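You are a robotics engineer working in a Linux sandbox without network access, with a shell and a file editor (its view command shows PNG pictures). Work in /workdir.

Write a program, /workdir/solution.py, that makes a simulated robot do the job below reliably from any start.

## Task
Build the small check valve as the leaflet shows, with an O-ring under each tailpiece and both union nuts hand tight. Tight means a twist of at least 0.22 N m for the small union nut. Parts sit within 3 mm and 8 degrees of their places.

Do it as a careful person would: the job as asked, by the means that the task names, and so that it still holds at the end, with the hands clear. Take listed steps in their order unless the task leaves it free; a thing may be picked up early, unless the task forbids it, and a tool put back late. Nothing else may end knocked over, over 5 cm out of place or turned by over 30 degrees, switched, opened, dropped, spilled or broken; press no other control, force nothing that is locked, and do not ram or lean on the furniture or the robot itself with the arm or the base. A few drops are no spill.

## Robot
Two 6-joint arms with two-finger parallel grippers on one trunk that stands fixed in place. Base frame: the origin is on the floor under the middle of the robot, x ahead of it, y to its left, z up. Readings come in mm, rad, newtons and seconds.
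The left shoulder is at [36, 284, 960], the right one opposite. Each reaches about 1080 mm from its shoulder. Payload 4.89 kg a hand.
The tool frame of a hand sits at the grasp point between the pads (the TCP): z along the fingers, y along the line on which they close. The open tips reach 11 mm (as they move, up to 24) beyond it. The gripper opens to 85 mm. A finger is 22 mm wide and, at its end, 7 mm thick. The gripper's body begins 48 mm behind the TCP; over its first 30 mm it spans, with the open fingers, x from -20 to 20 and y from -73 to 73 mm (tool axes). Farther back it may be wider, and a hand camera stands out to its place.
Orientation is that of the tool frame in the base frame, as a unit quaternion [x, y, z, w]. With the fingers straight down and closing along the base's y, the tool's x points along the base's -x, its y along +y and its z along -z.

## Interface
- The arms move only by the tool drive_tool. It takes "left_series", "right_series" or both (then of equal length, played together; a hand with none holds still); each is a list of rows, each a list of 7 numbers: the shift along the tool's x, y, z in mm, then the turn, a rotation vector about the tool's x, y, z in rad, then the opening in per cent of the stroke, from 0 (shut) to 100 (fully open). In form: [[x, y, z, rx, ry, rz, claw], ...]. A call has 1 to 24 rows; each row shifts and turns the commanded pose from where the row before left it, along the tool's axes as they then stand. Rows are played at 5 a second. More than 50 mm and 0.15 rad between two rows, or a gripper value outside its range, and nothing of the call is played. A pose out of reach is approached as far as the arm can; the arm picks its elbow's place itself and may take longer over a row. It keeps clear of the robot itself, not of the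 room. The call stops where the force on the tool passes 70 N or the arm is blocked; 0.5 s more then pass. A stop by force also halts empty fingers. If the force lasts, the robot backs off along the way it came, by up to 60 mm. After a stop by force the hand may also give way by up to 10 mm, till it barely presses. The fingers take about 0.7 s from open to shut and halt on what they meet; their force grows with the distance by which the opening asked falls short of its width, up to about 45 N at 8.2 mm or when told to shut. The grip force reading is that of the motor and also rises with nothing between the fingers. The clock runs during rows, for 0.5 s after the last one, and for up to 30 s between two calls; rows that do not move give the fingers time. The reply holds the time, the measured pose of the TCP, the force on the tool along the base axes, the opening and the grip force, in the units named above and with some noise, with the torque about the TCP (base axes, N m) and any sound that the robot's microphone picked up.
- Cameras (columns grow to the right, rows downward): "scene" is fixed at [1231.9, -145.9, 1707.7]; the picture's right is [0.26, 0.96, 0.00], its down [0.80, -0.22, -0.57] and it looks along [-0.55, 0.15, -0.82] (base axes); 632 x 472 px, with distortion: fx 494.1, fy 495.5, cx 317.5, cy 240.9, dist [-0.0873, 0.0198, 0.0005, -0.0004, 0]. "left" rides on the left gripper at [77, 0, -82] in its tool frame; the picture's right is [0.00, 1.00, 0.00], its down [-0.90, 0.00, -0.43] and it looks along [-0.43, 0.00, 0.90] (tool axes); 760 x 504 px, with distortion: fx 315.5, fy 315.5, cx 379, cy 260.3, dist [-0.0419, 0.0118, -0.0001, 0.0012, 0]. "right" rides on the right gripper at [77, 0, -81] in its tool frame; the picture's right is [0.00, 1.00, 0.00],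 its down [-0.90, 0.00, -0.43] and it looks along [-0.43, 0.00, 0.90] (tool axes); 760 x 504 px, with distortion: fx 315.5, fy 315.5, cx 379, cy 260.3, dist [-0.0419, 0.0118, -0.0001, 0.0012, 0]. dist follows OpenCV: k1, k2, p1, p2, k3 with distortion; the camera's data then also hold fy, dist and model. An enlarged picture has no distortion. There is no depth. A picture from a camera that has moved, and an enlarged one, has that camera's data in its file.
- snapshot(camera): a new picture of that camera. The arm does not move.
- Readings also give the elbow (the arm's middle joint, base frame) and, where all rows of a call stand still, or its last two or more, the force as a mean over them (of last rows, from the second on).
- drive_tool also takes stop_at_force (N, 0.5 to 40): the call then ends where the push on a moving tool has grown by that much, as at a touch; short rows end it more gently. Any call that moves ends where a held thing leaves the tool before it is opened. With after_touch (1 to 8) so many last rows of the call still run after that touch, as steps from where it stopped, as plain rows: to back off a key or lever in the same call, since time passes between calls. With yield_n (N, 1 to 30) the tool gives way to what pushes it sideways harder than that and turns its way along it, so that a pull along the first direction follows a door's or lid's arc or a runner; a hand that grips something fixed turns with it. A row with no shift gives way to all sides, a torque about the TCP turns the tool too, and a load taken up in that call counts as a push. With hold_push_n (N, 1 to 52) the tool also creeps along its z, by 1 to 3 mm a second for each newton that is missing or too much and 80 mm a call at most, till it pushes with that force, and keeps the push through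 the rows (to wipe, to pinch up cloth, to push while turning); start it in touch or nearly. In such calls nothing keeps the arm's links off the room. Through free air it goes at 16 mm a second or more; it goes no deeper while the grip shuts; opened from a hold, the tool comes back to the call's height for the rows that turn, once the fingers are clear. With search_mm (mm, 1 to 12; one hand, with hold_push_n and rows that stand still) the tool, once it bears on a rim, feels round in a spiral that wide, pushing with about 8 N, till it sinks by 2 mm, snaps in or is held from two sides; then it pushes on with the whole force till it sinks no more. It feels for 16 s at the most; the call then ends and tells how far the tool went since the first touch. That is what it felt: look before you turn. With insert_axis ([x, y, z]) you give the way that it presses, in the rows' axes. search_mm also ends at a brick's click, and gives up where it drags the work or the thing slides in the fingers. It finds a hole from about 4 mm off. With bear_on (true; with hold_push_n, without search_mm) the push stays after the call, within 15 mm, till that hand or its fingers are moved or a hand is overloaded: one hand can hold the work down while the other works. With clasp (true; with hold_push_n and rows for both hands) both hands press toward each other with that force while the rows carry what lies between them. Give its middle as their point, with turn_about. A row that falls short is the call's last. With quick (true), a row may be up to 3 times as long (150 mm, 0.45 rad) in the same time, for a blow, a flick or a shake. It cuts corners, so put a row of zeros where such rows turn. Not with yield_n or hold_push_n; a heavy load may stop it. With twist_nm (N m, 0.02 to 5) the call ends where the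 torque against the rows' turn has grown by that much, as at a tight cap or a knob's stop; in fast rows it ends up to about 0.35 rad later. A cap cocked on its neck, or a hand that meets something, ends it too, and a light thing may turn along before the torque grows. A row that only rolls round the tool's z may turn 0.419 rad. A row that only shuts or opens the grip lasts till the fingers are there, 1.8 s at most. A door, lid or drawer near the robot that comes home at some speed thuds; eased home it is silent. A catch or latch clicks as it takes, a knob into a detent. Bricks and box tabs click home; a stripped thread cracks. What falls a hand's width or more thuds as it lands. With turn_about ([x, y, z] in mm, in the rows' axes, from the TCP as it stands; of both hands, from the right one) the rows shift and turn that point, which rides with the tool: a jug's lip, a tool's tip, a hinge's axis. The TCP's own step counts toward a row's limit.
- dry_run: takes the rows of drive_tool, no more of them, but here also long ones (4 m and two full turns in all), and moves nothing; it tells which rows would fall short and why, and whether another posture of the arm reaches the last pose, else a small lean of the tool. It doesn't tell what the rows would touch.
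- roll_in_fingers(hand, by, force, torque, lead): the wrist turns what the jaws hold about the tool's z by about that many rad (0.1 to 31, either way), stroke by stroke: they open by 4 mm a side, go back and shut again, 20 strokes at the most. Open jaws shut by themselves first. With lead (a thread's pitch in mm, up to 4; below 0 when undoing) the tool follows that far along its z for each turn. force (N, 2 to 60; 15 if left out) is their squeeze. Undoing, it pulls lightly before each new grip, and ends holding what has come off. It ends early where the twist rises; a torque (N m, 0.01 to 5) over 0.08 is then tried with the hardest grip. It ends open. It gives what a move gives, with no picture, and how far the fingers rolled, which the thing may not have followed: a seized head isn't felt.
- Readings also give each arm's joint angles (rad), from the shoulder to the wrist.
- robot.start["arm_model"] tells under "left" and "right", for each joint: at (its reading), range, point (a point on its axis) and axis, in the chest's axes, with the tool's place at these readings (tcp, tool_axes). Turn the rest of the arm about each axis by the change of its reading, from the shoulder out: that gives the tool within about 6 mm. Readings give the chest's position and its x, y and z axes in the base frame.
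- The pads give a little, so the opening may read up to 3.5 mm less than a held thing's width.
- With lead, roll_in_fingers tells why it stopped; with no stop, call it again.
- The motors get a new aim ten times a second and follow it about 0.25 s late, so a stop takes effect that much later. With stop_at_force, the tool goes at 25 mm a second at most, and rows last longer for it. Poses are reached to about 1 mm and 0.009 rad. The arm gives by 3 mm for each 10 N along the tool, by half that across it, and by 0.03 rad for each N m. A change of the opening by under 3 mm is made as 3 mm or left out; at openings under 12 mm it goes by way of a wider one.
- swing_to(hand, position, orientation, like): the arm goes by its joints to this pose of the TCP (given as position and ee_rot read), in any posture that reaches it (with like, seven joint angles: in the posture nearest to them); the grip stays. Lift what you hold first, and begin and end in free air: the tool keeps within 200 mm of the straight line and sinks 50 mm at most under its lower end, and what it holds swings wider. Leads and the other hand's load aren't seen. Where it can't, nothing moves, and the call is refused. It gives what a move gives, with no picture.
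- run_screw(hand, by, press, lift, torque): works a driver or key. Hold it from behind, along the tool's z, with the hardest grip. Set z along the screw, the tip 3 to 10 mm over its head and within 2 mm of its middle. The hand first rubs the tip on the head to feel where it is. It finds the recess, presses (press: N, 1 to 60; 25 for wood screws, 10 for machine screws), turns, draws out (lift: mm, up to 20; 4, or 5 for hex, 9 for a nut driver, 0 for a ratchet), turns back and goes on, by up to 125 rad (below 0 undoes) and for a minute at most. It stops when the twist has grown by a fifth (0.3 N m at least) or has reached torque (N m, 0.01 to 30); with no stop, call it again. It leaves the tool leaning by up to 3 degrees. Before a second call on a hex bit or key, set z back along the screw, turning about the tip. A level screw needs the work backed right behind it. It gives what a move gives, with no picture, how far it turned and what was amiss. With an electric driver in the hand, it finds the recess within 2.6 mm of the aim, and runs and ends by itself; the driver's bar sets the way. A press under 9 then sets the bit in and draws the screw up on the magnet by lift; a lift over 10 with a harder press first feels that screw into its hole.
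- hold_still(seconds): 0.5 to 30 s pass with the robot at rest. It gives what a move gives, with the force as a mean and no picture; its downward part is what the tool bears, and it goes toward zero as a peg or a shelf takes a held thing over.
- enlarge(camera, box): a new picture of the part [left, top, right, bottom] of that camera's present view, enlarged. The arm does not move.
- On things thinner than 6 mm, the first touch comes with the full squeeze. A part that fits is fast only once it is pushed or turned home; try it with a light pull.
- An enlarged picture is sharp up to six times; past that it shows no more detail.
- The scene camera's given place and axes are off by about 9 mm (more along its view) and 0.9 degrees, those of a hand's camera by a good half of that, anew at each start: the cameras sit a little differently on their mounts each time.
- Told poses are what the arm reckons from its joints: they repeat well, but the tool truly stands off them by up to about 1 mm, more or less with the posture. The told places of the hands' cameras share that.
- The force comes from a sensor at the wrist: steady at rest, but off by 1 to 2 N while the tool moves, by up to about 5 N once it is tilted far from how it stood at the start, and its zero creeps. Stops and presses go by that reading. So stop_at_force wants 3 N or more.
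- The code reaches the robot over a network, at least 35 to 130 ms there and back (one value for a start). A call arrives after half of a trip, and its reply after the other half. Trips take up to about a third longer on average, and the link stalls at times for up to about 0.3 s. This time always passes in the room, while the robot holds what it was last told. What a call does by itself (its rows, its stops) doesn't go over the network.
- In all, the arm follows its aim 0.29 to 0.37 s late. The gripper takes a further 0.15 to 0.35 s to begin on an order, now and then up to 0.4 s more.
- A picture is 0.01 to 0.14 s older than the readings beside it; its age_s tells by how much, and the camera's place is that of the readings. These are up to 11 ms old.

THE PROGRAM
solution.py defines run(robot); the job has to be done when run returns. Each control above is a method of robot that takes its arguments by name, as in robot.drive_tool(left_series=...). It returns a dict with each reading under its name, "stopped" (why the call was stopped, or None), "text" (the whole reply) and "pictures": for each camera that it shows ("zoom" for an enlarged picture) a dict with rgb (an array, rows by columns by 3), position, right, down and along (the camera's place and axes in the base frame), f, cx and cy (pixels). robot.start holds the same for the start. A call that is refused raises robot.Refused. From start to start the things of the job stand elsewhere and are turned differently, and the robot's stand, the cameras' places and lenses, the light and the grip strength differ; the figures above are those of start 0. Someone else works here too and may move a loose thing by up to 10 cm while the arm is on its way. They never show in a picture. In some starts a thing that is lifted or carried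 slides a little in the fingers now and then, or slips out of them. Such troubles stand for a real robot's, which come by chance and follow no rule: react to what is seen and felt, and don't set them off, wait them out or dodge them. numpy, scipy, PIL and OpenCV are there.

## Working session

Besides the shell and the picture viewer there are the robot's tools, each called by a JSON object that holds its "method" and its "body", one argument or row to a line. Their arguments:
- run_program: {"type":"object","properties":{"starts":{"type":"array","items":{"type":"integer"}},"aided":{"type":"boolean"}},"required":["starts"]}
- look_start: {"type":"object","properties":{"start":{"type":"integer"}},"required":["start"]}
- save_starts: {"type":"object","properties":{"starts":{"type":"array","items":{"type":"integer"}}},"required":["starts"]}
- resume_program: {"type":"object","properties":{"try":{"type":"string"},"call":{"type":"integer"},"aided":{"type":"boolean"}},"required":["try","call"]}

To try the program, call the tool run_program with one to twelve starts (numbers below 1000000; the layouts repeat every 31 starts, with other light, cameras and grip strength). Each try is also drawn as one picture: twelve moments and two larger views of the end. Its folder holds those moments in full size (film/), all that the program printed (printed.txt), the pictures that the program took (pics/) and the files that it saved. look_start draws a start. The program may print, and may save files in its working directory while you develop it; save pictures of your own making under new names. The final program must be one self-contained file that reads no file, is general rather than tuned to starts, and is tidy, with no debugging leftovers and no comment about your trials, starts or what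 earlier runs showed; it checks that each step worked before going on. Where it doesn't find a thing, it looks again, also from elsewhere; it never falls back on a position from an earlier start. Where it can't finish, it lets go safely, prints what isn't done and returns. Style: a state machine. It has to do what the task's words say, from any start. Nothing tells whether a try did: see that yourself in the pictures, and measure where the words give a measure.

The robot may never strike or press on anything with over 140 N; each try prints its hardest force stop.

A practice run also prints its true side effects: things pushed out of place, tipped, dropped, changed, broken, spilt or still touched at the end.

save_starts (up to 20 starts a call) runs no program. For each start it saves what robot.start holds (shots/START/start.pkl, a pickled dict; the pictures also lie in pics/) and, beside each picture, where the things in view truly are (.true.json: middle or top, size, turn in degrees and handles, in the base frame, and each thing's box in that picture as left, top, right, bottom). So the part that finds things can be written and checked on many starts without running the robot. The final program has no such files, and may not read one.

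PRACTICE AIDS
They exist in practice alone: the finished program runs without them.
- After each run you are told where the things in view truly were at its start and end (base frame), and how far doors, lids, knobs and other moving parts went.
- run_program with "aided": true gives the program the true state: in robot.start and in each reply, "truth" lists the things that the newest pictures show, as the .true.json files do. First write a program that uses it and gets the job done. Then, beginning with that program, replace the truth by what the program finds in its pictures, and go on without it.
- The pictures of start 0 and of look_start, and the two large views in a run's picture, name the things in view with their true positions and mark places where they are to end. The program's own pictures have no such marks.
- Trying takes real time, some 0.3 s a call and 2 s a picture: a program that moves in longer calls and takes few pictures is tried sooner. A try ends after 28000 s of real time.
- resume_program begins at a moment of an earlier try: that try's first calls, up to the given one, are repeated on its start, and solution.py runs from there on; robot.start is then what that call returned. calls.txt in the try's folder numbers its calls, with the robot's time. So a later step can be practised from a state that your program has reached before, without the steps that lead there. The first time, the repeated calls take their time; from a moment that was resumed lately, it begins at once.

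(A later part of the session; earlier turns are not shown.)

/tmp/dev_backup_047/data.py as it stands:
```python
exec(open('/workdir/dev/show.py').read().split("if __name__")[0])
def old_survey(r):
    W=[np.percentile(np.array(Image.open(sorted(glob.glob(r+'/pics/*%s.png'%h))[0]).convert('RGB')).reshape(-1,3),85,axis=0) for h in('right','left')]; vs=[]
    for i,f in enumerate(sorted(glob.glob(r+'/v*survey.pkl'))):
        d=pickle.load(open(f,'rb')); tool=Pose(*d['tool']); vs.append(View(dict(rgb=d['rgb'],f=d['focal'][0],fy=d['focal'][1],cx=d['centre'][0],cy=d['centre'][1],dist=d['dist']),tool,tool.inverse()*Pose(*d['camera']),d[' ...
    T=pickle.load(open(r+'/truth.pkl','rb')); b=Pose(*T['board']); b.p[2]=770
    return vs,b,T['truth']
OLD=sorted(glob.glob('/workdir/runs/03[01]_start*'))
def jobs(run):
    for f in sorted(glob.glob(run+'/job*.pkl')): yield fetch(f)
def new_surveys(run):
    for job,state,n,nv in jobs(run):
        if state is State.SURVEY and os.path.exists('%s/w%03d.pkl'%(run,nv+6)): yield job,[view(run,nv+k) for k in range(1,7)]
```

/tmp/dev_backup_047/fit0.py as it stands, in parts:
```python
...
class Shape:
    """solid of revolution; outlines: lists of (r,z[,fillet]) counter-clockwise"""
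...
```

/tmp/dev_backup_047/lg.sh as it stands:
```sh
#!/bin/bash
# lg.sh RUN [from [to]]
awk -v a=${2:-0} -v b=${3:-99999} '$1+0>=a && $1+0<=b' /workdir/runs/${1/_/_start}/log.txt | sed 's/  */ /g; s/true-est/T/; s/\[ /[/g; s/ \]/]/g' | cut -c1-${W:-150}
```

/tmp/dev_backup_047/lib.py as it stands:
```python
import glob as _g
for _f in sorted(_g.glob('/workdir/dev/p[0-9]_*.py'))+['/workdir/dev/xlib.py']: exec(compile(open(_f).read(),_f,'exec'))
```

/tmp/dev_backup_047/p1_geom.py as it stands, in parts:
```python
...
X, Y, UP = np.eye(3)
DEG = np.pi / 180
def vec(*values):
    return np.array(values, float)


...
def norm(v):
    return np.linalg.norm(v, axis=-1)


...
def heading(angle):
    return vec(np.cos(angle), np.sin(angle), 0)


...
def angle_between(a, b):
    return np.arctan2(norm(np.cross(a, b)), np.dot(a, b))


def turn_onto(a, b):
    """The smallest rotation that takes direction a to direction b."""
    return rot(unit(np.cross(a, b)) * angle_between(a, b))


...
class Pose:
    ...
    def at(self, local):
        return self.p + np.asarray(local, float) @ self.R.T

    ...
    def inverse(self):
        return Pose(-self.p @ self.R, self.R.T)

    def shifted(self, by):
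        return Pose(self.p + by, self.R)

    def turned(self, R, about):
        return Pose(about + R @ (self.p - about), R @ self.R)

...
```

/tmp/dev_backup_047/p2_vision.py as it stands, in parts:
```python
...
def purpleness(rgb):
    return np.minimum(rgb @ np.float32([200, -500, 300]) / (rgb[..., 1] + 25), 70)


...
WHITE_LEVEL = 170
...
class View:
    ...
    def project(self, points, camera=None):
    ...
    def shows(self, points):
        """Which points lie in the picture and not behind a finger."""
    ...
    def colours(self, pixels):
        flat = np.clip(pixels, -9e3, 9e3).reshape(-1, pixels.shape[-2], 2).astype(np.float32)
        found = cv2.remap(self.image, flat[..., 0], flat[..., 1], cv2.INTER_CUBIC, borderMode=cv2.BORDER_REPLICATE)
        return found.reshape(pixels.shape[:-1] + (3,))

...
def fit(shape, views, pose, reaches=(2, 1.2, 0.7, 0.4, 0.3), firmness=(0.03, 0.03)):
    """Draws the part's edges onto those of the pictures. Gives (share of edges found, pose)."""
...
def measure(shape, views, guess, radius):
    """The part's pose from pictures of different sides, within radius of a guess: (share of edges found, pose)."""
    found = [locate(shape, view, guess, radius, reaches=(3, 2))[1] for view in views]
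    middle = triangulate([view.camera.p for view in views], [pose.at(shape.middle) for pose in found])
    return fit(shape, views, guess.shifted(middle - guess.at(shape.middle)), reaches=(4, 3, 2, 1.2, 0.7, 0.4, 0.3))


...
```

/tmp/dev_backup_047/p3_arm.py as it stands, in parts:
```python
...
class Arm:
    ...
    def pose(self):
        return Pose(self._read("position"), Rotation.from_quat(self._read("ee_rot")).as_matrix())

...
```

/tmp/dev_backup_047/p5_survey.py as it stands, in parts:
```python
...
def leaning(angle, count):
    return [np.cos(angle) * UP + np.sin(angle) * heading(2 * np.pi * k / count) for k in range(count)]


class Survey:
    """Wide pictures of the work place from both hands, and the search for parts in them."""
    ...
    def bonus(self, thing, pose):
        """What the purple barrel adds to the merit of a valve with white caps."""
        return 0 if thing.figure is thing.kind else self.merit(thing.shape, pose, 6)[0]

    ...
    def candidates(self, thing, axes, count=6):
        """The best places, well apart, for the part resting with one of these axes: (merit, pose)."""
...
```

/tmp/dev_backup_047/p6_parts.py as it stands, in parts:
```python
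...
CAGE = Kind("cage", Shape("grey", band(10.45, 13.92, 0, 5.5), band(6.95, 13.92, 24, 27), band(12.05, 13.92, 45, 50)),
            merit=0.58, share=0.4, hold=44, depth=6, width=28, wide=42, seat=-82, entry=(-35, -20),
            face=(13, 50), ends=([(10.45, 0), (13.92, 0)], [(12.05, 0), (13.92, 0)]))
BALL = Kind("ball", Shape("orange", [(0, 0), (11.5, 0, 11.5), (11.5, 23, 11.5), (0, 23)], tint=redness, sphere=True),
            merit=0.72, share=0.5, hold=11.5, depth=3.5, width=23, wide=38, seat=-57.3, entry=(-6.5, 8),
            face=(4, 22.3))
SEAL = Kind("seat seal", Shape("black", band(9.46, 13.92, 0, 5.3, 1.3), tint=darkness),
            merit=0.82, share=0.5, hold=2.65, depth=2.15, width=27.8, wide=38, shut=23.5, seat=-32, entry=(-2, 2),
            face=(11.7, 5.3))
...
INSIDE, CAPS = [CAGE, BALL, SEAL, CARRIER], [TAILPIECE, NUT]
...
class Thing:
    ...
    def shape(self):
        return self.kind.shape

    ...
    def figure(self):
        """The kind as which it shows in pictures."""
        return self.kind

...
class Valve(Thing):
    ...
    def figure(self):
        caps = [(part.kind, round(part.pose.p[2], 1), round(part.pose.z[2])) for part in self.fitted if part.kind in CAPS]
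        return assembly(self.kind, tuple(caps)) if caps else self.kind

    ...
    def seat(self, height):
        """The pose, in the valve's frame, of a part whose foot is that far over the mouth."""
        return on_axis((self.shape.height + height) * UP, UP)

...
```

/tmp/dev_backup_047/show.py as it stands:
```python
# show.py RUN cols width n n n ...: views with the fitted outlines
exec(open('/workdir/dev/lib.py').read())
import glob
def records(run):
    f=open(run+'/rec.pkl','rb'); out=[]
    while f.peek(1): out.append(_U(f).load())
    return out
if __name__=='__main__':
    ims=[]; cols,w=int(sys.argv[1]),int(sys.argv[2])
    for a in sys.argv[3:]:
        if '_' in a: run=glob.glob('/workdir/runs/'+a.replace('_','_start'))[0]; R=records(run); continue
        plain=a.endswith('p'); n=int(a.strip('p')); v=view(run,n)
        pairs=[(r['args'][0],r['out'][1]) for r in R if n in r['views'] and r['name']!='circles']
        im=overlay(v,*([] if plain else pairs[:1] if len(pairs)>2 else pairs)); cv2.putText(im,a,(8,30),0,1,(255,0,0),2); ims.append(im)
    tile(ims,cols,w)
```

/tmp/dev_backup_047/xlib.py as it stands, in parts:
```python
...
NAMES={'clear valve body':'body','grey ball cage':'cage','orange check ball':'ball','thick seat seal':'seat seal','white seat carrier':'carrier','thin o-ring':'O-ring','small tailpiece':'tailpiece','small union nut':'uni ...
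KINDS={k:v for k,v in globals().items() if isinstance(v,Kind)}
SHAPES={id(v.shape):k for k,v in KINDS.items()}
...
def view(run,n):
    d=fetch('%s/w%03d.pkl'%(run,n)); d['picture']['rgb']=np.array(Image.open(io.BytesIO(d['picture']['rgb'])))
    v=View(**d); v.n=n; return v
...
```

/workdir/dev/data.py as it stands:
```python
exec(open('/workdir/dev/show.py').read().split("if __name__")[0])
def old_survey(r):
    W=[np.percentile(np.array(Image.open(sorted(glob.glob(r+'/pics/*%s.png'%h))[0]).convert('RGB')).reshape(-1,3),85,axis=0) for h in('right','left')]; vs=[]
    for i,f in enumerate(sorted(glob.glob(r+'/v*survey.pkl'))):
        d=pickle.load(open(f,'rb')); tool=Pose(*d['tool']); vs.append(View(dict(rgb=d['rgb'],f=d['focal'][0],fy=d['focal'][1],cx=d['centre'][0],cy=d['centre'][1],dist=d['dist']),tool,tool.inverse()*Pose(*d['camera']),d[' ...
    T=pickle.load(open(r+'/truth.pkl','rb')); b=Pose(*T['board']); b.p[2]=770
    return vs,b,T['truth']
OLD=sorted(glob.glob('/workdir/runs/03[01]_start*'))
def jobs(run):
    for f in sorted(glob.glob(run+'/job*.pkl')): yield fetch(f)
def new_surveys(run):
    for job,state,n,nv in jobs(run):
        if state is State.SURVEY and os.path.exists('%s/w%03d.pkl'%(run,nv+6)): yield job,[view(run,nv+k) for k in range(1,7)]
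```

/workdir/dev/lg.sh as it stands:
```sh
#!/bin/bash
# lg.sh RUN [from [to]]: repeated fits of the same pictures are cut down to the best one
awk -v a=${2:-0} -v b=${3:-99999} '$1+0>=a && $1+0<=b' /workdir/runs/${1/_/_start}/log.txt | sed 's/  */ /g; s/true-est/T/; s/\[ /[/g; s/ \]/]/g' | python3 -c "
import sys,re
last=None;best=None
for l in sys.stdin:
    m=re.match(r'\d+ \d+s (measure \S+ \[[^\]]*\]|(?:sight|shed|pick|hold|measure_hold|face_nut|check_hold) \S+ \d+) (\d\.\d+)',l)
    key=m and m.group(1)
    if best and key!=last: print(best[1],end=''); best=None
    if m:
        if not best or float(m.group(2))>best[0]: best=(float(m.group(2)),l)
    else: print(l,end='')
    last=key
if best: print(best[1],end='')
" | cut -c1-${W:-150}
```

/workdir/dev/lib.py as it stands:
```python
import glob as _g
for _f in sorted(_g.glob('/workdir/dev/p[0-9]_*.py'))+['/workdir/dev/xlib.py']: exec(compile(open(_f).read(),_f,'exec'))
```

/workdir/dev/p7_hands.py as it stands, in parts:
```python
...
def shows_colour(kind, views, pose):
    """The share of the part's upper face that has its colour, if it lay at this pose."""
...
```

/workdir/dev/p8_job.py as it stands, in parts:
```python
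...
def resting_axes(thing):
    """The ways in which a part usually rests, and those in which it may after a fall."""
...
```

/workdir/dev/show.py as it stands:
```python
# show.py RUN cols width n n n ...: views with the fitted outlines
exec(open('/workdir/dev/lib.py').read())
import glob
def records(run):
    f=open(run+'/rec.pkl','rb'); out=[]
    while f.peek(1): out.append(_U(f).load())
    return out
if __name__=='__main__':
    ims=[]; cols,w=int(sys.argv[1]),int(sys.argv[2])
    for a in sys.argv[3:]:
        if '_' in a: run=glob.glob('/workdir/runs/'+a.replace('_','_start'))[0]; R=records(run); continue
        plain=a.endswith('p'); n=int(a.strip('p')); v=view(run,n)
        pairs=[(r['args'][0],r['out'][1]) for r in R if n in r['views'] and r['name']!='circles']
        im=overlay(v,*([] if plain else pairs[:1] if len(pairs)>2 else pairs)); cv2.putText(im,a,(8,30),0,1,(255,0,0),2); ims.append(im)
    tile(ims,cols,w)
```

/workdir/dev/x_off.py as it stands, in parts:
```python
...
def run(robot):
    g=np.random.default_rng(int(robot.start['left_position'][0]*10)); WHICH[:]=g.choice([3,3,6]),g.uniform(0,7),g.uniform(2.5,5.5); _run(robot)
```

```bash
cd /workdir; nproc; cat > dev/e24.py <<'E'
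exec(open('/workdir/dev/data.py').read())
from multiprocessing import Pool
def one(run):
    out=[]
    try: S=list(new_surveys(run))
    except Exception as e: return []
    R=records(run)
    for job,vs in S:
        if not job.valve.fitted: continue
        b=job.bench; b.__dict__.setdefault('holds',[])
        sv=Survey(b,[vs[:3],vs[3:]]); v=job.valve
        T=None
        for r in R:
            if r['views'][0]>vs[-1].n or T is None:
                t=[t for t in r['truth'] if t['name']=='clear valve body']
                if t: T=t[0]
                if t and r['views'][0]>vs[-1].n: break
        C=sv.candidates(v,resting_axes(v)[0])
        s='%s v%d caps %d true %s t%d: '%(run[-11:],vs[0].n,sum(p.kind in CAPS for p in v.fitted),np.round(T['centre']),T['tilt'])
        for m,p in C[:3]:
            loc=b.board.inverse()*p
            s+=' | %.2f (bonus %.2f) d%.0f t%.0f'%(m/v.figure.merit,sv.bonus(v,loc),norm(p.at(v.shape.middle)-T['centre']),angle_between(p.z,UP)/DEG)
        out.append(s)
    return out
if __name__=='__main__':
    with Pool(4) as P:
        for o in P.imap(one,sorted(glob.glob('/workdir/runs/04[578]_start*'))):
            for s in o: print(s,flush=True)
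E
OMP_NUM_THREADS=1 timeout 570 python3 dev/e24.py
```

```text
2
45_start103 v57 caps 0 true [722. -50. 823.] t0:  | 1.00 (bonus 0.00) d1 t0 | 0.38 (bonus 0.00) d51 t90 | 0.29 (bonus 0.00) d316 t90
45_start103 v142 caps 3 true [740. -13. 851.] t180:  | 0.91 (bonus 0.23) d1 t0 | 0.39 (bonus 0.02) d276 t90 | 0.37 (bonus 0.03) d343 t90
45_start104 v123 caps 2 true [709.  62. 851.] t180:  | 1.03 (bonus 0.36) d2 t0 | 0.43 (bonus 0.05) d189 t0 | 0.40 (bonus 0.05) d283 t90
45_start104 v131 caps 2 true [709.  62. 851.] t180:  | 1.04 (bonus 0.37) d2 t0 | 0.39 (bonus 0.06) d331 t90 | 0.39 (bonus 0.07) d300 t0
45_start104 v139 caps 2 true [709.  62. 851.] t180:  | 1.01 (bonus 0.36) d3 t0 | 0.42 (bonus 0.09) d294 t0 | 0.42 (bonus 0.11) d263 t0
45_start104 v147 caps 2 true [709.  62. 851.] t180:  | 1.05 (bonus 0.38) d3 t0 | 0.45 (bonus 0.05) d195 t0 | 0.41 (bonus 0.09) d260 t0
45_start107 v46 caps 0 true [734. -34. 823.] t0:  | 0.92 (bonus 0.00) d1 t0 | 0.30 (bonus 0.00) d289 t90
45_start107 v86 caps 0 true [735. -34. 823.] t0:  | 0.70 (bonus 0.00) d1 t0 | 0.34 (bonus 0.00) d287 t90 | 0.24 (bonus 0.00) d266 t90
45_start125 v83 caps 0 true [729. -81. 823.] t0:  | 0.68 (bonus 0.00) d1 t0 | 0.33 (bonus 0.00) d301 t90 | 0.31 (bonus 0.00) d358 t90
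45_start125 v103 caps 1 true [729. -81. 823.] t0:  | 0.94 (bonus 0.27) d2 t0 | 0.48 (bonus 0.02) d289 t90 | 0.40 (bonus 0.03) d281 t90
045_start97 v106 caps 2 true [688.  40. 851.] t180:  | 1.09 (bonus 0.32) d2 t0 | 0.44 (bonus 0.00) d262 t90 | 0.44 (bonus 0.00) d291 t0
045_start99 v69 caps 0 true [707.  34. 823.] t0:  | 0.88 (bonus 0.00) d1 t0 | 0.30 (bonus 0.00) d43 t90 | 0.27 (bonus 0.00) d259 t90
045_start99 v81 caps 0 true [707.  34. 823.] t0:  | 1.03 (bonus 0.00) d1 t0 | 0.29 (bonus 0.00) d317 t90 | 0.25 (bonus 0.00) d284 t90multiprocessing.pool.RemoteTraceback: 
"""
Traceback (most recent call last):
  File "/workdir/dev/e24.py", line 7, in one
    R=records(run)
  File "<string>", line 5, in records
FileNotFoundError: [Errno 2] No such file or directory: '/workdir/runs/047_start47/rec.pkl'
"""

The above exception was the direct cause of the following exception:

Traceback (most recent call last):
  File "/workdir/dev/e24.py", line 27, in <module>
    for o in P.imap(one,sorted(glob.glob('/workdir/runs/04[578]_start*'))):
             ~~~~~~^^^^^^^^^^^^^^^^^^^^^^^^^^^^^^^^^^^^^^^^^^^^^^^^^^^^^^^
FileNotFoundError: [Errno 2] No such file or directory: '/workdir/runs/047_start47/rec.pkl'
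```

```bash
cd /workdir; sed -i "s/04\[578\]_start/048_start/" dev/e24.py; OMP_NUM_THREADS=1 timeout 570 python3 dev/e24.py 2>&1 | cut -c1-170
```

```text
048_start78 v64 caps 0 true [570.  25. 822.] t0:  | 1.00 (bonus 0.00) d1 t0 | 0.36 (bonus 0.00) d39 t90 | 0.33 (bonus 0.00) d273 t90
048_start78 v130 caps 2 true [700.  40. 851.] t180:  | 1.12 (bonus 0.35) d2 t0 | 0.48 (bonus 0.04) d202 t0 | 0.46 (bonus 0.02) d302 t90
048_start79 v127 caps 2 true [666. -42. 851.] t180:  | 1.07 (bonus 0.31) d1 t0 | 0.46 (bonus 0.07) d223 t0 | 0.44 (bonus 0.04) d147 t90
048_start79 v138 caps 2 true [666. -42. 851.] t180:  | 1.15 (bonus 0.45) d1 t0 | 0.45 (bonus 0.06) d144 t90 | 0.45 (bonus 0.09) d138 t90
048_start79 v149 caps 2 true [666. -42. 851.] t180:  | 0.45 (bonus 0.05) d142 t90 | 0.45 (bonus 0.03) d138 t90 | 0.44 (bonus 0.04) d146 t90
048_start79 v155 caps 2 true [666. -42. 851.] t180:  | 1.09 (bonus 0.34) d2 t0 | 0.43 (bonus 0.03) d148 t90 | 0.42 (bonus 0.04) d199 t0
048_start80 v145 caps 3 true [701. -61. 851.] t180:  | 0.99 (bonus 0.25) d1 t0 | 0.47 (bonus 0.02) d291 t90 | 0.42 (bonus 0.02) d288 t90
048_start80 v157 caps 3 true [701. -61. 851.] t180:  | 0.40 (bonus 0.06) d187 t90 | 0.40 (bonus 0.03) d175 t90 | 0.40 (bonus 0.00) d241 t90
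048_start80 v163 caps 3 true [701. -61. 851.] t180:  | 0.37 (bonus 0.00) d241 t90 | 0.36 (bonus 0.00) d254 t90 | 0.36 (bonus 0.00) d265 t90
048_start80 v169 caps 3 true [701. -61. 851.] t180:  | 0.98 (bonus 0.25) d2 t0 | 0.48 (bonus 0.02) d291 t90 | 0.41 (bonus 0.02) d288 t90
048_start81 v77 caps 0 true [668. -43. 823.] t0:  | 0.70 (bonus 0.00) d2 t0 | 0.31 (bonus 0.00) d261 t90 | 0.27 (bonus 0.00) d44 t90
048_start81 v125 caps 2 true [692. -65. 851.] t180:  | 1.15 (bonus 0.37) d2 t0 | 0.40 (bonus 0.03) d280 t90 | 0.39 (bonus 0.05) d211 t90
048_start82 v59 caps 0 true [730. -70. 823.] t0:  | 0.98 (bonus 0.00) d1 t0 | 0.37 (bonus 0.00) d247 t90 | 0.30 (bonus 0.00) d39 t90
048_start83 v75 caps 0 true [691. -69. 822.] t0:  | 1.01 (bonus 0.00) d1 t0 | 0.36 (bonus 0.00) d271 t90 | 0.30 (bonus 0.00) d28 t90
048_start85 v96 caps 2 true [577. -88. 806.] t72:  | 0.40 (bonus 0.00) d240 t90 | 0.40 (bonus 0.04) d179 t0 | 0.38 (bonus 0.03) d425 t90
048_start85 v102 caps 2 true [577. -88. 806.] t72:  | 0.49 (bonus 0.00) d369 t90 | 0.47 (bonus 0.00) d329 t90 | 0.41 (bonus 0.00) d336 t90
048_start85 v110 caps 2 true [ 618. -105.  822.] t0:  | 0.40 (bonus 0.00) d190 t90 | 0.39 (bonus 0.00) d209 t90 | 0.37 (bonus 0.00) d237 t90
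048_start85 v116 caps 2 true [ 618. -105.  822.] t0:  | 0.41 (bonus 0.00) d252 t90 | 0.40 (bonus 0.03) d189 t0 | 0.38 (bonus 0.03) d386 t90
048_start86 v37 caps 0 true [645. -37. 823.] t0:  | 0.91 (bonus 0.00) d0 t0 | 0.28 (bonus 0.00) d293 t90
048_start87 v113 caps 1 true [ 678. -113.  824.] t7:  | 0.80 (bonus 0.17) d3 t0 | 0.43 (bonus 0.07) d82 t90 | 0.40 (bonus 0.04) d83 t90
048_start87 v127 caps 1 true [810. -13. 823.] t0:  | 0.81 (bonus 0.21) d1 t0 | 0.47 (bonus 0.00) d190 t90 | 0.44 (bonus 0.00) d206 t90
048_start87 v136 caps 1 true [810. -14. 823.] t0:  | 0.79 (bonus 0.20) d1 t0 | 0.39 (bonus 0.00) d204 t90 | 0.38 (bonus 0.00) d250 t90
048_start87 v145 caps 1 true [808. -21. 823.] t0:  | 0.82 (bonus 0.23) d1 t0 | 0.38 (bonus 0.00) d360 t90 | 0.37 (bonus 0.00) d435 t90
048_start88 v38 caps 0 true [731.  -2. 823.] t0:  | 0.90 (bonus 0.00) d1 t0 | 0.30 (bonus 0.00) d334 t90 | 0.29 (bonus 0.00) d24 t0
048_start88 v164 caps 4 true [721.  31. 797.] t90:  | 0.74 (bonus 0.17) d3 t90 | 0.41 (bonus 0.06) d179 t0 | 0.38 (bonus 0.02) d223 t90
048_start89 v64 caps 0 true [667.  79. 823.] t0:  | 1.03 (bonus 0.00) d2 t0 | 0.36 (bonus 0.00) d42 t90 | 0.29 (bonus 0.00) d243 t90
```

```bash
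cd /workdir; W=165 dev/lg.sh 048_87 430 700 | grep -v 'SETBACK\|RECOVER\|== SURVEY' | head -n 75
```

```text
430 725s sight NUT 106 0.89 d(tool) [0.8 -0.1 -1.] [0. -0.2] w 52.1 T [0.4 0.5 -0.7] t0
430 725s == INSERT union nut
436 737s measure TAILPIECE [107, 108] 0.63 [769.7 -19.9 875.2] d [0.2 0. -0.4] [-0.1 1.2] T [0.3 0.6 0.3] t0
438 739s sight NUT 109 0.84 d(tool) [0.1 0. -0.1] [-0.2 -0.4] w 52.1 T [-0.5 1. -0.3] t1
441 747s feel insert True short [0.2 -0. 9.2] at [769.7 -19.1 902.5] w 51.7
443 750s sight NUT 110 0.59 d(tool) [0.3 0. 4.7] [-1. -0.1] w 51.7 T [-0.4 1.3 -0.5] t1
449 758s measure TAILPIECE [111, 112] 0.14 [765.5 -25.6 865.8] d [-4.3 -6.4 -9.3] [-0.6 -1.4] T [24.7 -1.1 108.7] t2
449 758s PRINT insert: no body is at [770. -20. 824.]
451 765s !! stopped in row 21 (right hand): the force on the tool passed its limit 
452 766s feel free_hand True short [0.4 -0.1 400.1] at [669.1 -117.3 863.] w 52.1
478 816s survey n nut [1059 -174 780] t22 | piece [780 -168 780] t22 | body [675 -114 822] t0 | -ring [564 -100 780] t0 | n nut [672 -171 785] t90
478 816s == STAND union nut
478 816s == CHECK union nut
484 850s measure NUT [119, 120] 0.60 [672.3 -113.6 872.7] d [-0.2 -0.2 0.5] [-8. -2.5] T [-0.6 0.1 0.4] t7
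484 850s == FETCH union nut
491 861s measure NUT [121, 122] 0.62 [671.8 -114.1 872.5] d [-0.2 -0.3 -0.2] [-6.4 -1.2] T [-0.5 0.4 0.6] t7
491 861s grasp right cost 3 lean 0 tilt 6 0.4s
494 868s pick NUT 123 0.71 d(tool) [0.2 0. -1.] [0.2 0.1] w 64.4 T [-0.1 0.5 -0.3] t7
496 871s feel pick False short [-0. 0.1 -0.3] at [669. -114.6 897.4] w 64.4
499 875s sight NUT 124 0.58 d(tool) [0.7 0.1 -1.2] [0.3 0.1] w 51.7 T [0.6 0.8 -0.9] t7
499 875s == INSERT union nut
505 884s measure TAILPIECE [125, 126] 0.15 [672.8 -112.8 857.7] d [-2.8 1.8 -16.1] [-2.2 4.3] T [2.7 20.8 115.8] t4
505 884s PRINT insert: no body is at [675. -114. 822.]
507 891s !! stopped in row 19 (right hand): the force on the tool passed its limit 
508 892s feel free_hand True short [0.3 0. 400.] at [799.9 -17.8 864.7] w 52.1
532 931s survey -ring [564 -100 780] t0 | n nut [1056 -173 780] t22 | body [810 -14 822] t0 | piece [952 -169 791] t90 | n nut [775 -170 780] t22
532 931s == STAND union nut
539 972s measure FIG [133, 134] 0.37 [810.2 -14.8 772.5] d [-0.1 -0.5 2.] [-0.3 0.4] T [0. 1.4 -1.5] t0
539 972s grasp right cost 5 lean 0 tilt 1 0.3s
542 977s pick FIG 135 0.44 d(tool) [0.8 0.6 -0.8] [-0.3 -0.5] w 64.4 T [1.1 1.2 -2.2] t0
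546 985s feel pick False short [-0.7 0.2 -0.8] at [809.1 -13.9 856.] w 64.4
547 987s PRINT stand: the fingers have not caught the body
571 1031s survey -ring [564 -100 780] t0 | n nut [1056 -173 780] t22 | body [810 -14 822] t0 | piece [780 -168 780] t22 | n nut [958 195 785] t90
571 1031s == STAND union nut
578 1072s measure FIG [142, 143] 0.37 [810.5 -15.2 772.4] d [-0.2 -1. 1.9] [-0.4 0.5] T [-0.1 0.7 -1.4] t0
578 1072s grasp right cost 5 lean 0 tilt 1 0.4s
581 1076s pick FIG 144 0.44 d(tool) [1.2 0.5 -0.7] [-1. -0.7] w 64.0 T [1.1 -0.3 -2.1] t0
583 1082s feel pick False short [-0.1 -0.2 -0.4] at [809.7 -14.6 856.3] w 64.0
584 1084s PRINT stand: the fingers have not caught the body
610 1134s survey n nut [1056 -175 780] t22 | -ring [564 -100 780] t0 | piece [780 -168 780] t22 | body [807 -21 822] t0 | n nut [583 173 785] t90
610 1134s == STAND union nut
617 1166s measure FIG [151, 152] 0.40 [808.6 -22.3 772.5] d [1. -0.8 2.] [-0.3 0.4] T [-0.3 1. -1.5] t0
617 1166s grasp right cost 5 lean 0 tilt 1 0.4s
620 1173s pick FIG 153 0.45 d(tool) [0.4 0.3 -0.6] [-0.2 -0.5] w 64.4 T [0.2 1.3 -2.1] t0
622 1179s feel pick False short [-0. 0.1 -0.5] at [808.1 -21.7 856.3] w 64.4
623 1181s PRINT stand: the fingers have not caught the body
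623 1181s == FINISH union nut
623 1181s PRINT not done: union nut, O-ring, tailpiece, union nut
626 1189s end 4
```

```bash
cd /workdir; python3 dev/show.py 3 520 048_87 107 109 110 111p 112p 119; W=165 dev/lg.sh 048_87 395 430 | head -n 20
```

```text
397 670s measure NUT [98, 99] 0.87 [970.5 -15.1 769.9] d [-0.2 0.1 -0.6] [-0.5 -0.5] T [-0.3 0.2 0.1] t0
397 670s grasp right cost 30 lean 25 tilt 26 0.3s
400 674s pick NUT 100 0.95 d(tool) [0.1 -0.1 -0.7] [-24.6 0.] w 64.0 T [0. 0.5 -0.5] t0
403 679s feel pick False short [-0.3 -0.5 0.5] at [964.1 -19.2 797.7] w 64.0
406 683s sight NUT 101 0.96 d(tool) [0.3 -0.2 -0.5] [-24.7 0.] w 52.1 T [-0. 0.9 0.1] t0
409 692s sight NUT 102 0.95 d(tool) [0.1 -0. -0.1] [-24.7 0.1] w 52.1 T [0.4 0.5 -0.1] t1
411 697s feel put_down True short [0.4 0.3 8.] at [653.8 -122.5 797.8] w 52.1
413 700s == FETCH union nut
420 711s measure NUT [103, 104] 0.79 [660.2 -119. 769.5] d [0.2 0.6 -0.7] [-0.6 0.] T [-0.1 0. 0.5] t0
420 711s grasp right cost -2 lean 0 tilt 1 0.3s
423 717s pick NUT 105 0.89 d(tool) [0.6 -0. -0.9] [-0.1 0.] w 64.8 T [0.5 0.2 -0.4] t0
427 722s feel pick False short [-0.1 0.1 -0.1] at [659.9 -118.9 794.7] w 64.8
430 725s sight NUT 106 0.89 d(tool) [0.8 -0.1 -1.] [0. -0.2] w 52.1 T [0.4 0.5 -0.7] t0
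430 725s == INSERT union nut
```

View /tmp/a.png

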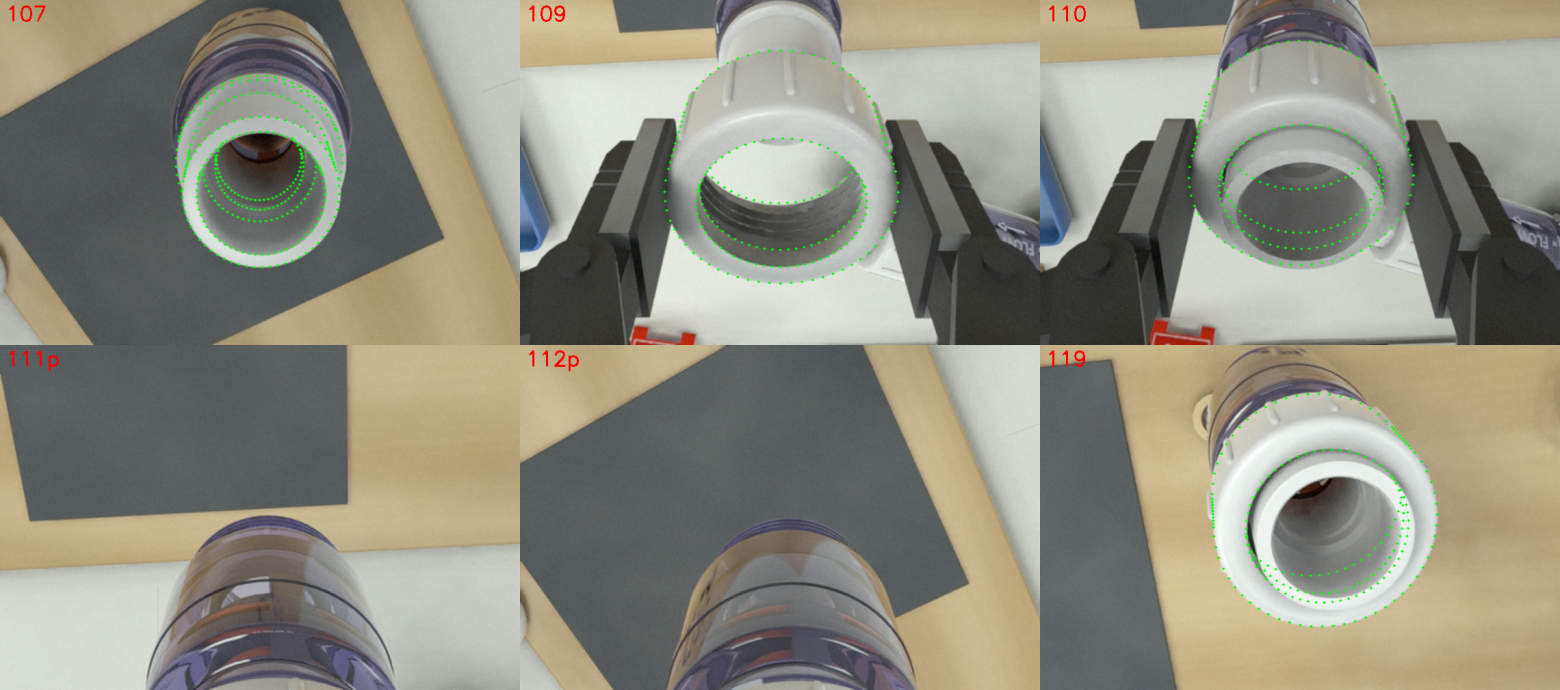

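```bash
cd /workdir; grep -n -A14 '== SCREW' runs/048_start85/log.txt | sed 's/  */ /g' | cut -c1-170 | head -24; python3 dev/show.py 3 520 048_85 93 94 048_86 35 36 43p 44p
```

```text
128:371 579s == SCREW union nut
129-378 597s sight NUT 93 0.63 d(tool) [ 0.1 -0.1 -0.7] [-0.1 0.3] w 64.4 true-est [ 0.1 -0.2 -0.9] t0
130-390 616s sight NUT 94 0.45 d(tool) [ 1.3 -0.9 -1.5] [-1.7 -1.2] w 64.4 true-est [-0.5 0.3 -1.7] t0
131-390 616s sight NUT 94 0.49 d(tool) [ 3.2 -0.6 -5.7] [0.4 0.1] w 64.4 true-est [-1.5 1.9 -5.9] t0
132-390 616s sight NUT 94 0.50 d(tool) [ 1. -0.8 -0.2] [-10. -1.8] w 64.4 true-est [-0.1 0.1 -0.4] t0
133-390 616s sight NUT 94 0.51 d(tool) [ 1.7 -1.2 -8.1] [11. -1.2] w 64.4 true-est [-1. 0.5 -8.3] t0
134-399 631s sight NUT 95 0.34 d(tool) [ 4.5 -5.8 3.4] [-0.5 0.2] w 63.5 true-est [-152.7 1.1 -53.9] t72
135-399 631s sight NUT 95 0.38 d(tool) [ 0.6 10.6 0.8] [1. 0.8] w 63.5 true-est [-137.5 8.5 -56.5] t72
136-399 631s sight NUT 95 0.37 d(tool) [ 2.3 9.2 -8.3] [-13.1 -0.4] w 63.5 true-est [-139. 7.6 -65.7] t72
137-399 631s sight NUT 95 0.34 d(tool) [ 0.6 10.2 -7.6] [12.3 -2.6] w 63.5 true-est [-137.2 7. -64.8] t72
138-399 631s PRINT screw: the nut is not between the fingers
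139-399 631s SETBACK
140-399 631s == RECOVER union nut
141-403 641s == SURVEY union nut
142-426 678s survey n nut [ 992 -178 780] t22 | -ring [465 -64 780] t0 | piece [ 469 -221 780] t90 | n nut [640 87 785] t90
```

View /tmp/a.png

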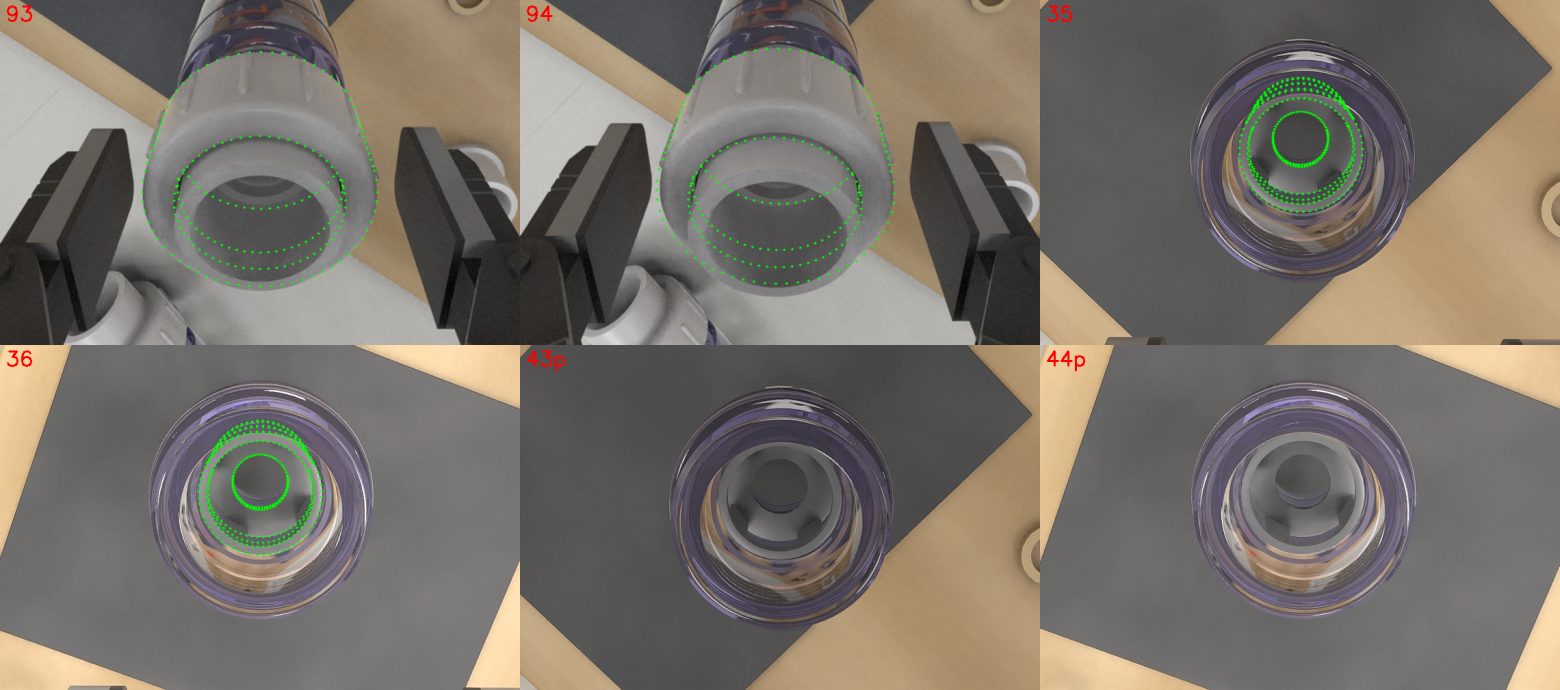

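```bash
cd /workdir; cat > dev/e25.py <<'E'
exec(open('/workdir/dev/data.py').read())
import collections
S=collections.defaultdict(list)
for run in sorted(glob.glob('/workdir/runs/04[0-9]_start*')):
    try: R=records(run)
    except Exception: continue
    seen={}
    for r in R:
        if r['name']=='measure' and r['by']=='find_at_seat':
            k=tuple(r['views']); seen.setdefault(k,[]).append(r)
    for k,rs in seen.items():
        shape=rs[0]['args'][0]; kind=KINDS[SHAPES[id(shape)]]; seat=rs[0]['args'][1]
        r=max(rs,key=lambda r:r['out'][0]); share,pose=r['out']
        T=[t for t in r['truth'] if NAMES.get(t['name'])==kind.name]
        if not T: continue
        there=min(norm(vec(*t['centre'])-pose.at(shape.middle)) for t in T)<4
        vs=[view(run,n) for n in k]
        radius,height=kind.face
        points=pose.at(np.array([radius*heading(t)+height*UP for t in np.arange(48)*np.pi/24]))
        c=np.concatenate([v.colours(v.project(points))[v.shows(points)] for v in vs])/WHITE_LEVEL
        S[kind.name,there].append((shows_colour(kind,vs,pose),share,np.percentile(c[:,1],[20,80]).round(2),np.percentile(abs(c[:,0]-c[:,2])/c[:,1],80).round(2),np.percentile(purpleness(c*WHITE_LEVEL),[20,80]).round(),run[-8:],k[0]))
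for k in sorted(S):
    L=sorted(S[k],key=first,reverse=not k[1]); print(k,len(L),'share',np.percentile([l[1] for l in L],[0,10,50,100]))
    for l in L[:4]: print('    %.2f %.2f'%l[:2],*l[2:])
E
timeout 570 python3 dev/e25.py
```

```text
('O-ring', np.False_) 60 share [0.45 0.53 0.59 0.71]
    0.22 0.62 [0.23 0.36] 0.45 [20. 70.] _start70 84
    0.16 0.58 [0.26 0.38] 0.45 [70. 70.] start159 118
    0.14 0.58 [0.29 0.42] 0.52 [70. 70.] start159 110
    0.11 0.59 [0.2  0.34] 0.47 [58. 70.] _start70 76
('O-ring', np.True_) 92 share [0.69 0.77 0.94 1.  ]
    0.89 0.76 [0.21 0.25] 0.08 [ 1. 10.] start158 58
    0.95 0.81 [0.29 0.34] 0.05 [3. 9.] start128 40
    0.99 0.85 [0.23 0.28] 0.05 [1. 8.] _start80 73
    1.00 1.00 [0.24 0.29] 0.02 [4. 9.] _start65 108
('ball', np.True_) 42 share [0.45 0.52 0.63 0.73]
    0.74 0.64 [0.33 0.49] 1.36 [49. 56.] _start68 55
    0.82 0.58 [0.37 0.49] 1.44 [54. 59.] _start99 55
    0.82 0.68 [0.33 0.49] 1.6 [70. 70.] _start89 49
    0.83 0.66 [0.4  0.56] 1.48 [49. 55.] start105 45
('cage', np.True_) 49 share [0.65 0.72 0.78 0.83]
    0.40 0.82 [0.54 0.77] 0.17 [5. 8.] _start86 35
    0.40 0.82 [0.49 0.74] 0.17 [5. 9.] _start86 43
    0.43 0.83 [0.52 0.72] 0.17 [5. 9.] _start86 56
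    0.44 0.83 [0.49 0.72] 0.17 [5. 9.] _start86 82
('carrier', np.True_) 42 share [0.61 0.71 0.84 0.9 ]
    1.00 0.87 [1.06 1.28] 0.07 [ 8. 10.] _start62 67
    1.00 0.70 [0.94 1.13] 0.05 [12. 14.] _start65 63
    1.00 0.85 [0.89 1.  ] 0.05 [ 9. 12.] _start67 67
    1.00 0.88 [1.01 1.13] 0.21 [0. 2.] _start68 73
('seat seal', np.False_) 2 share [0.41 0.41 0.43 0.44]
    0.80 0.44 [0.2  0.28] 0.23 [ 3. 31.] _start79 54
    0.76 0.41 [0.23 0.28] 0.19 [ 4. 39.] _start53 54
('seat seal', np.True_) 40 share [0.58 0.68 0.8  0.88]
    1.00 0.87 [0.26 0.4 ] 0.09 [ 8. 13.] _start62 58
    1.00 0.82 [0.22 0.24] 0.02 [4. 9.] _start65 54
    1.00 0.87 [0.21 0.25] 0.06 [ 3. 11.] _start67 58
    1.00 0.79 [0.23 0.25] 0.23 [-4.  7.] _start68 64
('tailpiece', np.False_) 2 share [0.64 0.64 0.66 0.68]
    0.14 0.64 [0.21 0.37] 0.39 [ 7. 70.] _start57 145
    0.11 0.68 [0.23 0.35] 0.4 [ 8. 70.] _start57 134
('tailpiece', np.True_) 71 share [0.58 0.67 0.73 0.82]
    0.80 0.73 [0.42 0.81] 0.04 [5. 9.] start105 119
    0.81 0.74 [0.43 0.89] 0.04 [ 8. 12.] _start99 152
    0.82 0.78 [0.43 0.88] 0.04 [ 7. 11.] _start67 96
    0.85 0.75 [0.44 0.99] 0.08 [ 7. 10.] _start79 82
('union nut', np.False_) 2 share [0.4  0.4  0.41 0.41]
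    0.69 0.40 [0.32 1.04] 0.11 [ 8. 13.] _start94 116
    0.49 0.41 [0.3  0.91] 0.12 [ 7. 13.] _start94 104
('union nut', np.True_) 70 share [0.55 0.61 0.69 0.79]
    1.00 0.77 [1.18 1.28] 0.07 [ 9. 12.] _start62 94
    1.00 0.77 [1.08 1.16] 0.08 [ 9. 11.] _start62 130
    1.00 0.68 [1.08 1.16] 0.06 [13. 15.] _start65 90
    1.00 0.73 [0.96 1.06] 0.04 [ 9. 13.] _start67 105
```

```bash
cd /workdir; cat > dev/e26.py <<'E'
exec(open('/workdir/dev/data.py').read())
out=[]
for run in sorted(glob.glob('/workdir/runs/04[578]_start*')):
    try: R=records(run)
    except Exception: continue
    r=next((r for r in R if r['name']=='circles' and r['by']=='find_top'),None)
    if not r: continue
    vs=[view(run,n) for n in r['views']]; seat=r['out'][1].shifted(CAGE.seat*UP)
    guesses=[seat.shifted(h*UP) for h in (0,8,16)]+[seat.shifted(2*UP).turned(turn_onto(UP,a),seat.p) for a in leaning(18*DEG,4)]
    share,pose=max((measure(CAGE.shape,vs,g,6) for g in guesses),key=first)
    radius,height=CAGE.face
    points=pose.at(np.array([radius*heading(t)+height*UP for t in np.arange(48)*np.pi/24]))
    c=np.concatenate([v.colours(v.project(points))[v.shows(points)] for v in vs])
    out.append('%.2f/%.2f/%.2f'%(share,shows_colour(CAGE,vs,pose),np.mean((purpleness(c)<20)&(abs(c[:,0]-c[:,2])<0.25*c[:,1]))))
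print(*out)
E
timeout 570 python3 dev/e26.py; W=170 dev/lg.sh 048_79 | grep -A3 'CHECK seat' | head; python3 dev/show.py 4 400 048_79 54 55 047_57 134 135
```

```text
0.59/0.25/0.11 0.53/0.18/0.14 0.63/0.11/0.08 0.66/0.45/0.28 0.61/0.18/0.09 0.61/0.20/0.14 0.60/0.15/0.14 0.66/0.28/0.20 0.63/0.19/0.23 0.53/0.35/0.15 0.58/0.43/0.33 0.59/0.22/0.06 0.56/0.14/0.07 0.62/0.31/0.11 0.60/0.14/0.15 0.59/0.22/0.22 0.62/0.32/0.23 0.68/0.12/0.11 0.61/0.11/0.17 0.60/0.27/0.12 0.61/0.18/0.04 0.62/0.18/0.14 0.58/0.23/0.19 0.59/0.22/0.27 0.59/0.21/0.14 0.60/0.17/0.17 0.55/0.24/0.14 0.62/0.26/0.10 0.61/0.23/0.28 0.57/0.29/0.21 0.58/0.10/0.11 0.69/0.30/0.10
200 354s == CHECK seat seal
206 362s circles 15.67 [54, 55] 0.91 [658. -8.3 876.] d [0.7 0.4]
206 362s measure SEAL [54, 55] 0.44 [656.1 -6.9 859.9] d [-1.1 0.9 15.7] [18. -11.9] T [1.1 -1.6 -15.4] t9
206 362s == FETCH carrier
```

View /tmp/a.png

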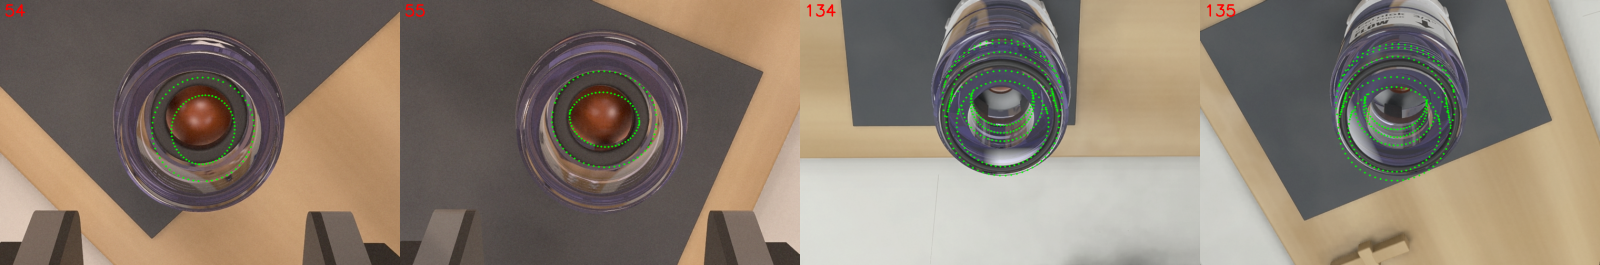

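```bash
cd /workdir; cat > dev/e27.py <<'E'
exec(open('/workdir/dev/data.py').read())
import collections
out=collections.defaultdict(list)
plain=Shape('black',*SEAL.shape.outlines)
for run in sorted(glob.glob('/workdir/runs/04[578]_start*')):
    try: R=records(run)
    except Exception: continue
    for kind in (BALL,SEAL):
        r=next((r for r in R if r['by']=='find_at_seat' and r['args'][0] is kind.shape),None)
        if not r: continue
        vs=[view(run,n) for n in r['views']]; seat=r['args'][1].shifted((SEAL.seat-kind.seat)*UP)
        guesses=[seat.shifted(h*UP) for h in (0,8)]+[seat.shifted(2*UP).turned(turn_onto(UP,a),seat.p) for a in leaning(18*DEG,4)]
        share,pose=max((measure(SEAL.shape,vs,g,6) for g in guesses),key=first)
        s2,p2=max((fit(plain,vs,g,reaches=(2,1.2,.7,.4,.3)) for g in guesses),key=first)
        points=seat.at(np.array([11.7*heading(t)+5.3*UP for t in np.arange(48)*np.pi/24]))
        c=np.concatenate([v.colours(v.project(points))[v.shows(points)] for v in vs])/WHITE_LEVEL
        out[kind.name].append((share,shows_colour(SEAL,vs,pose),s2,shows_colour(SEAL,vs,seat),*np.percentile(c[:,1],[50,85]),(pose.p-seat.p)[2]))
for k in out:
    print(k); A=np.array(out[k]); print(np.percentile(A,[0,10,50,90,100],axis=0).round(2))
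print(np.array(sorted(out['seat seal']))[:4]); print(np.array(sorted(out['ball']))[-5:])
E
timeout 570 python3 dev/e27.py
```

```text
ball
[[  0.42   0.12   0.69   0.16   0.31   0.41 -14.45]
 [  0.44   0.2    0.71   0.35   0.36   0.43 -13.56]
 [  0.49   0.32   0.75   0.42   0.39   0.54  -4.38]
 [  0.53   0.51   0.8    0.56   0.42   0.58   5.44]
 [  0.55   0.54   0.83   0.69   0.48   0.66  19.62]]
seat seal
[[ 0.59  1.    0.81  1.    0.19  0.23 -1.25]
 [ 0.72  1.    0.9   1.    0.22  0.24 -0.91]
 [ 0.8   1.    0.96  1.    0.26  0.28  0.16]
 [ 0.85  1.    0.98  1.    0.28  0.31  0.73]
 [ 0.9   1.    0.99  1.    0.31  0.39  3.18]]
[[ 0.59  1.    0.93  1.    0.22  0.24 -0.31]
 [ 0.67  1.    0.9   1.    0.25  0.29  0.76]
 [ 0.68  1.    0.88  1.    0.27  0.28  0.73]
 [ 0.73  1.    0.9   1.    0.23  0.26  0.04]]
[[  0.52   0.31   0.76   0.58   0.36   0.48  -8.84]
 [  0.53   0.27   0.75   0.46   0.35   0.49  19.62]
 [  0.54   0.51   0.81   0.56   0.36   0.46   0.7 ]
 [  0.55   0.27   0.83   0.42   0.39   0.55 -14.45]
 [  0.55   0.32   0.82   0.36   0.39   0.56 -14.33]]
```

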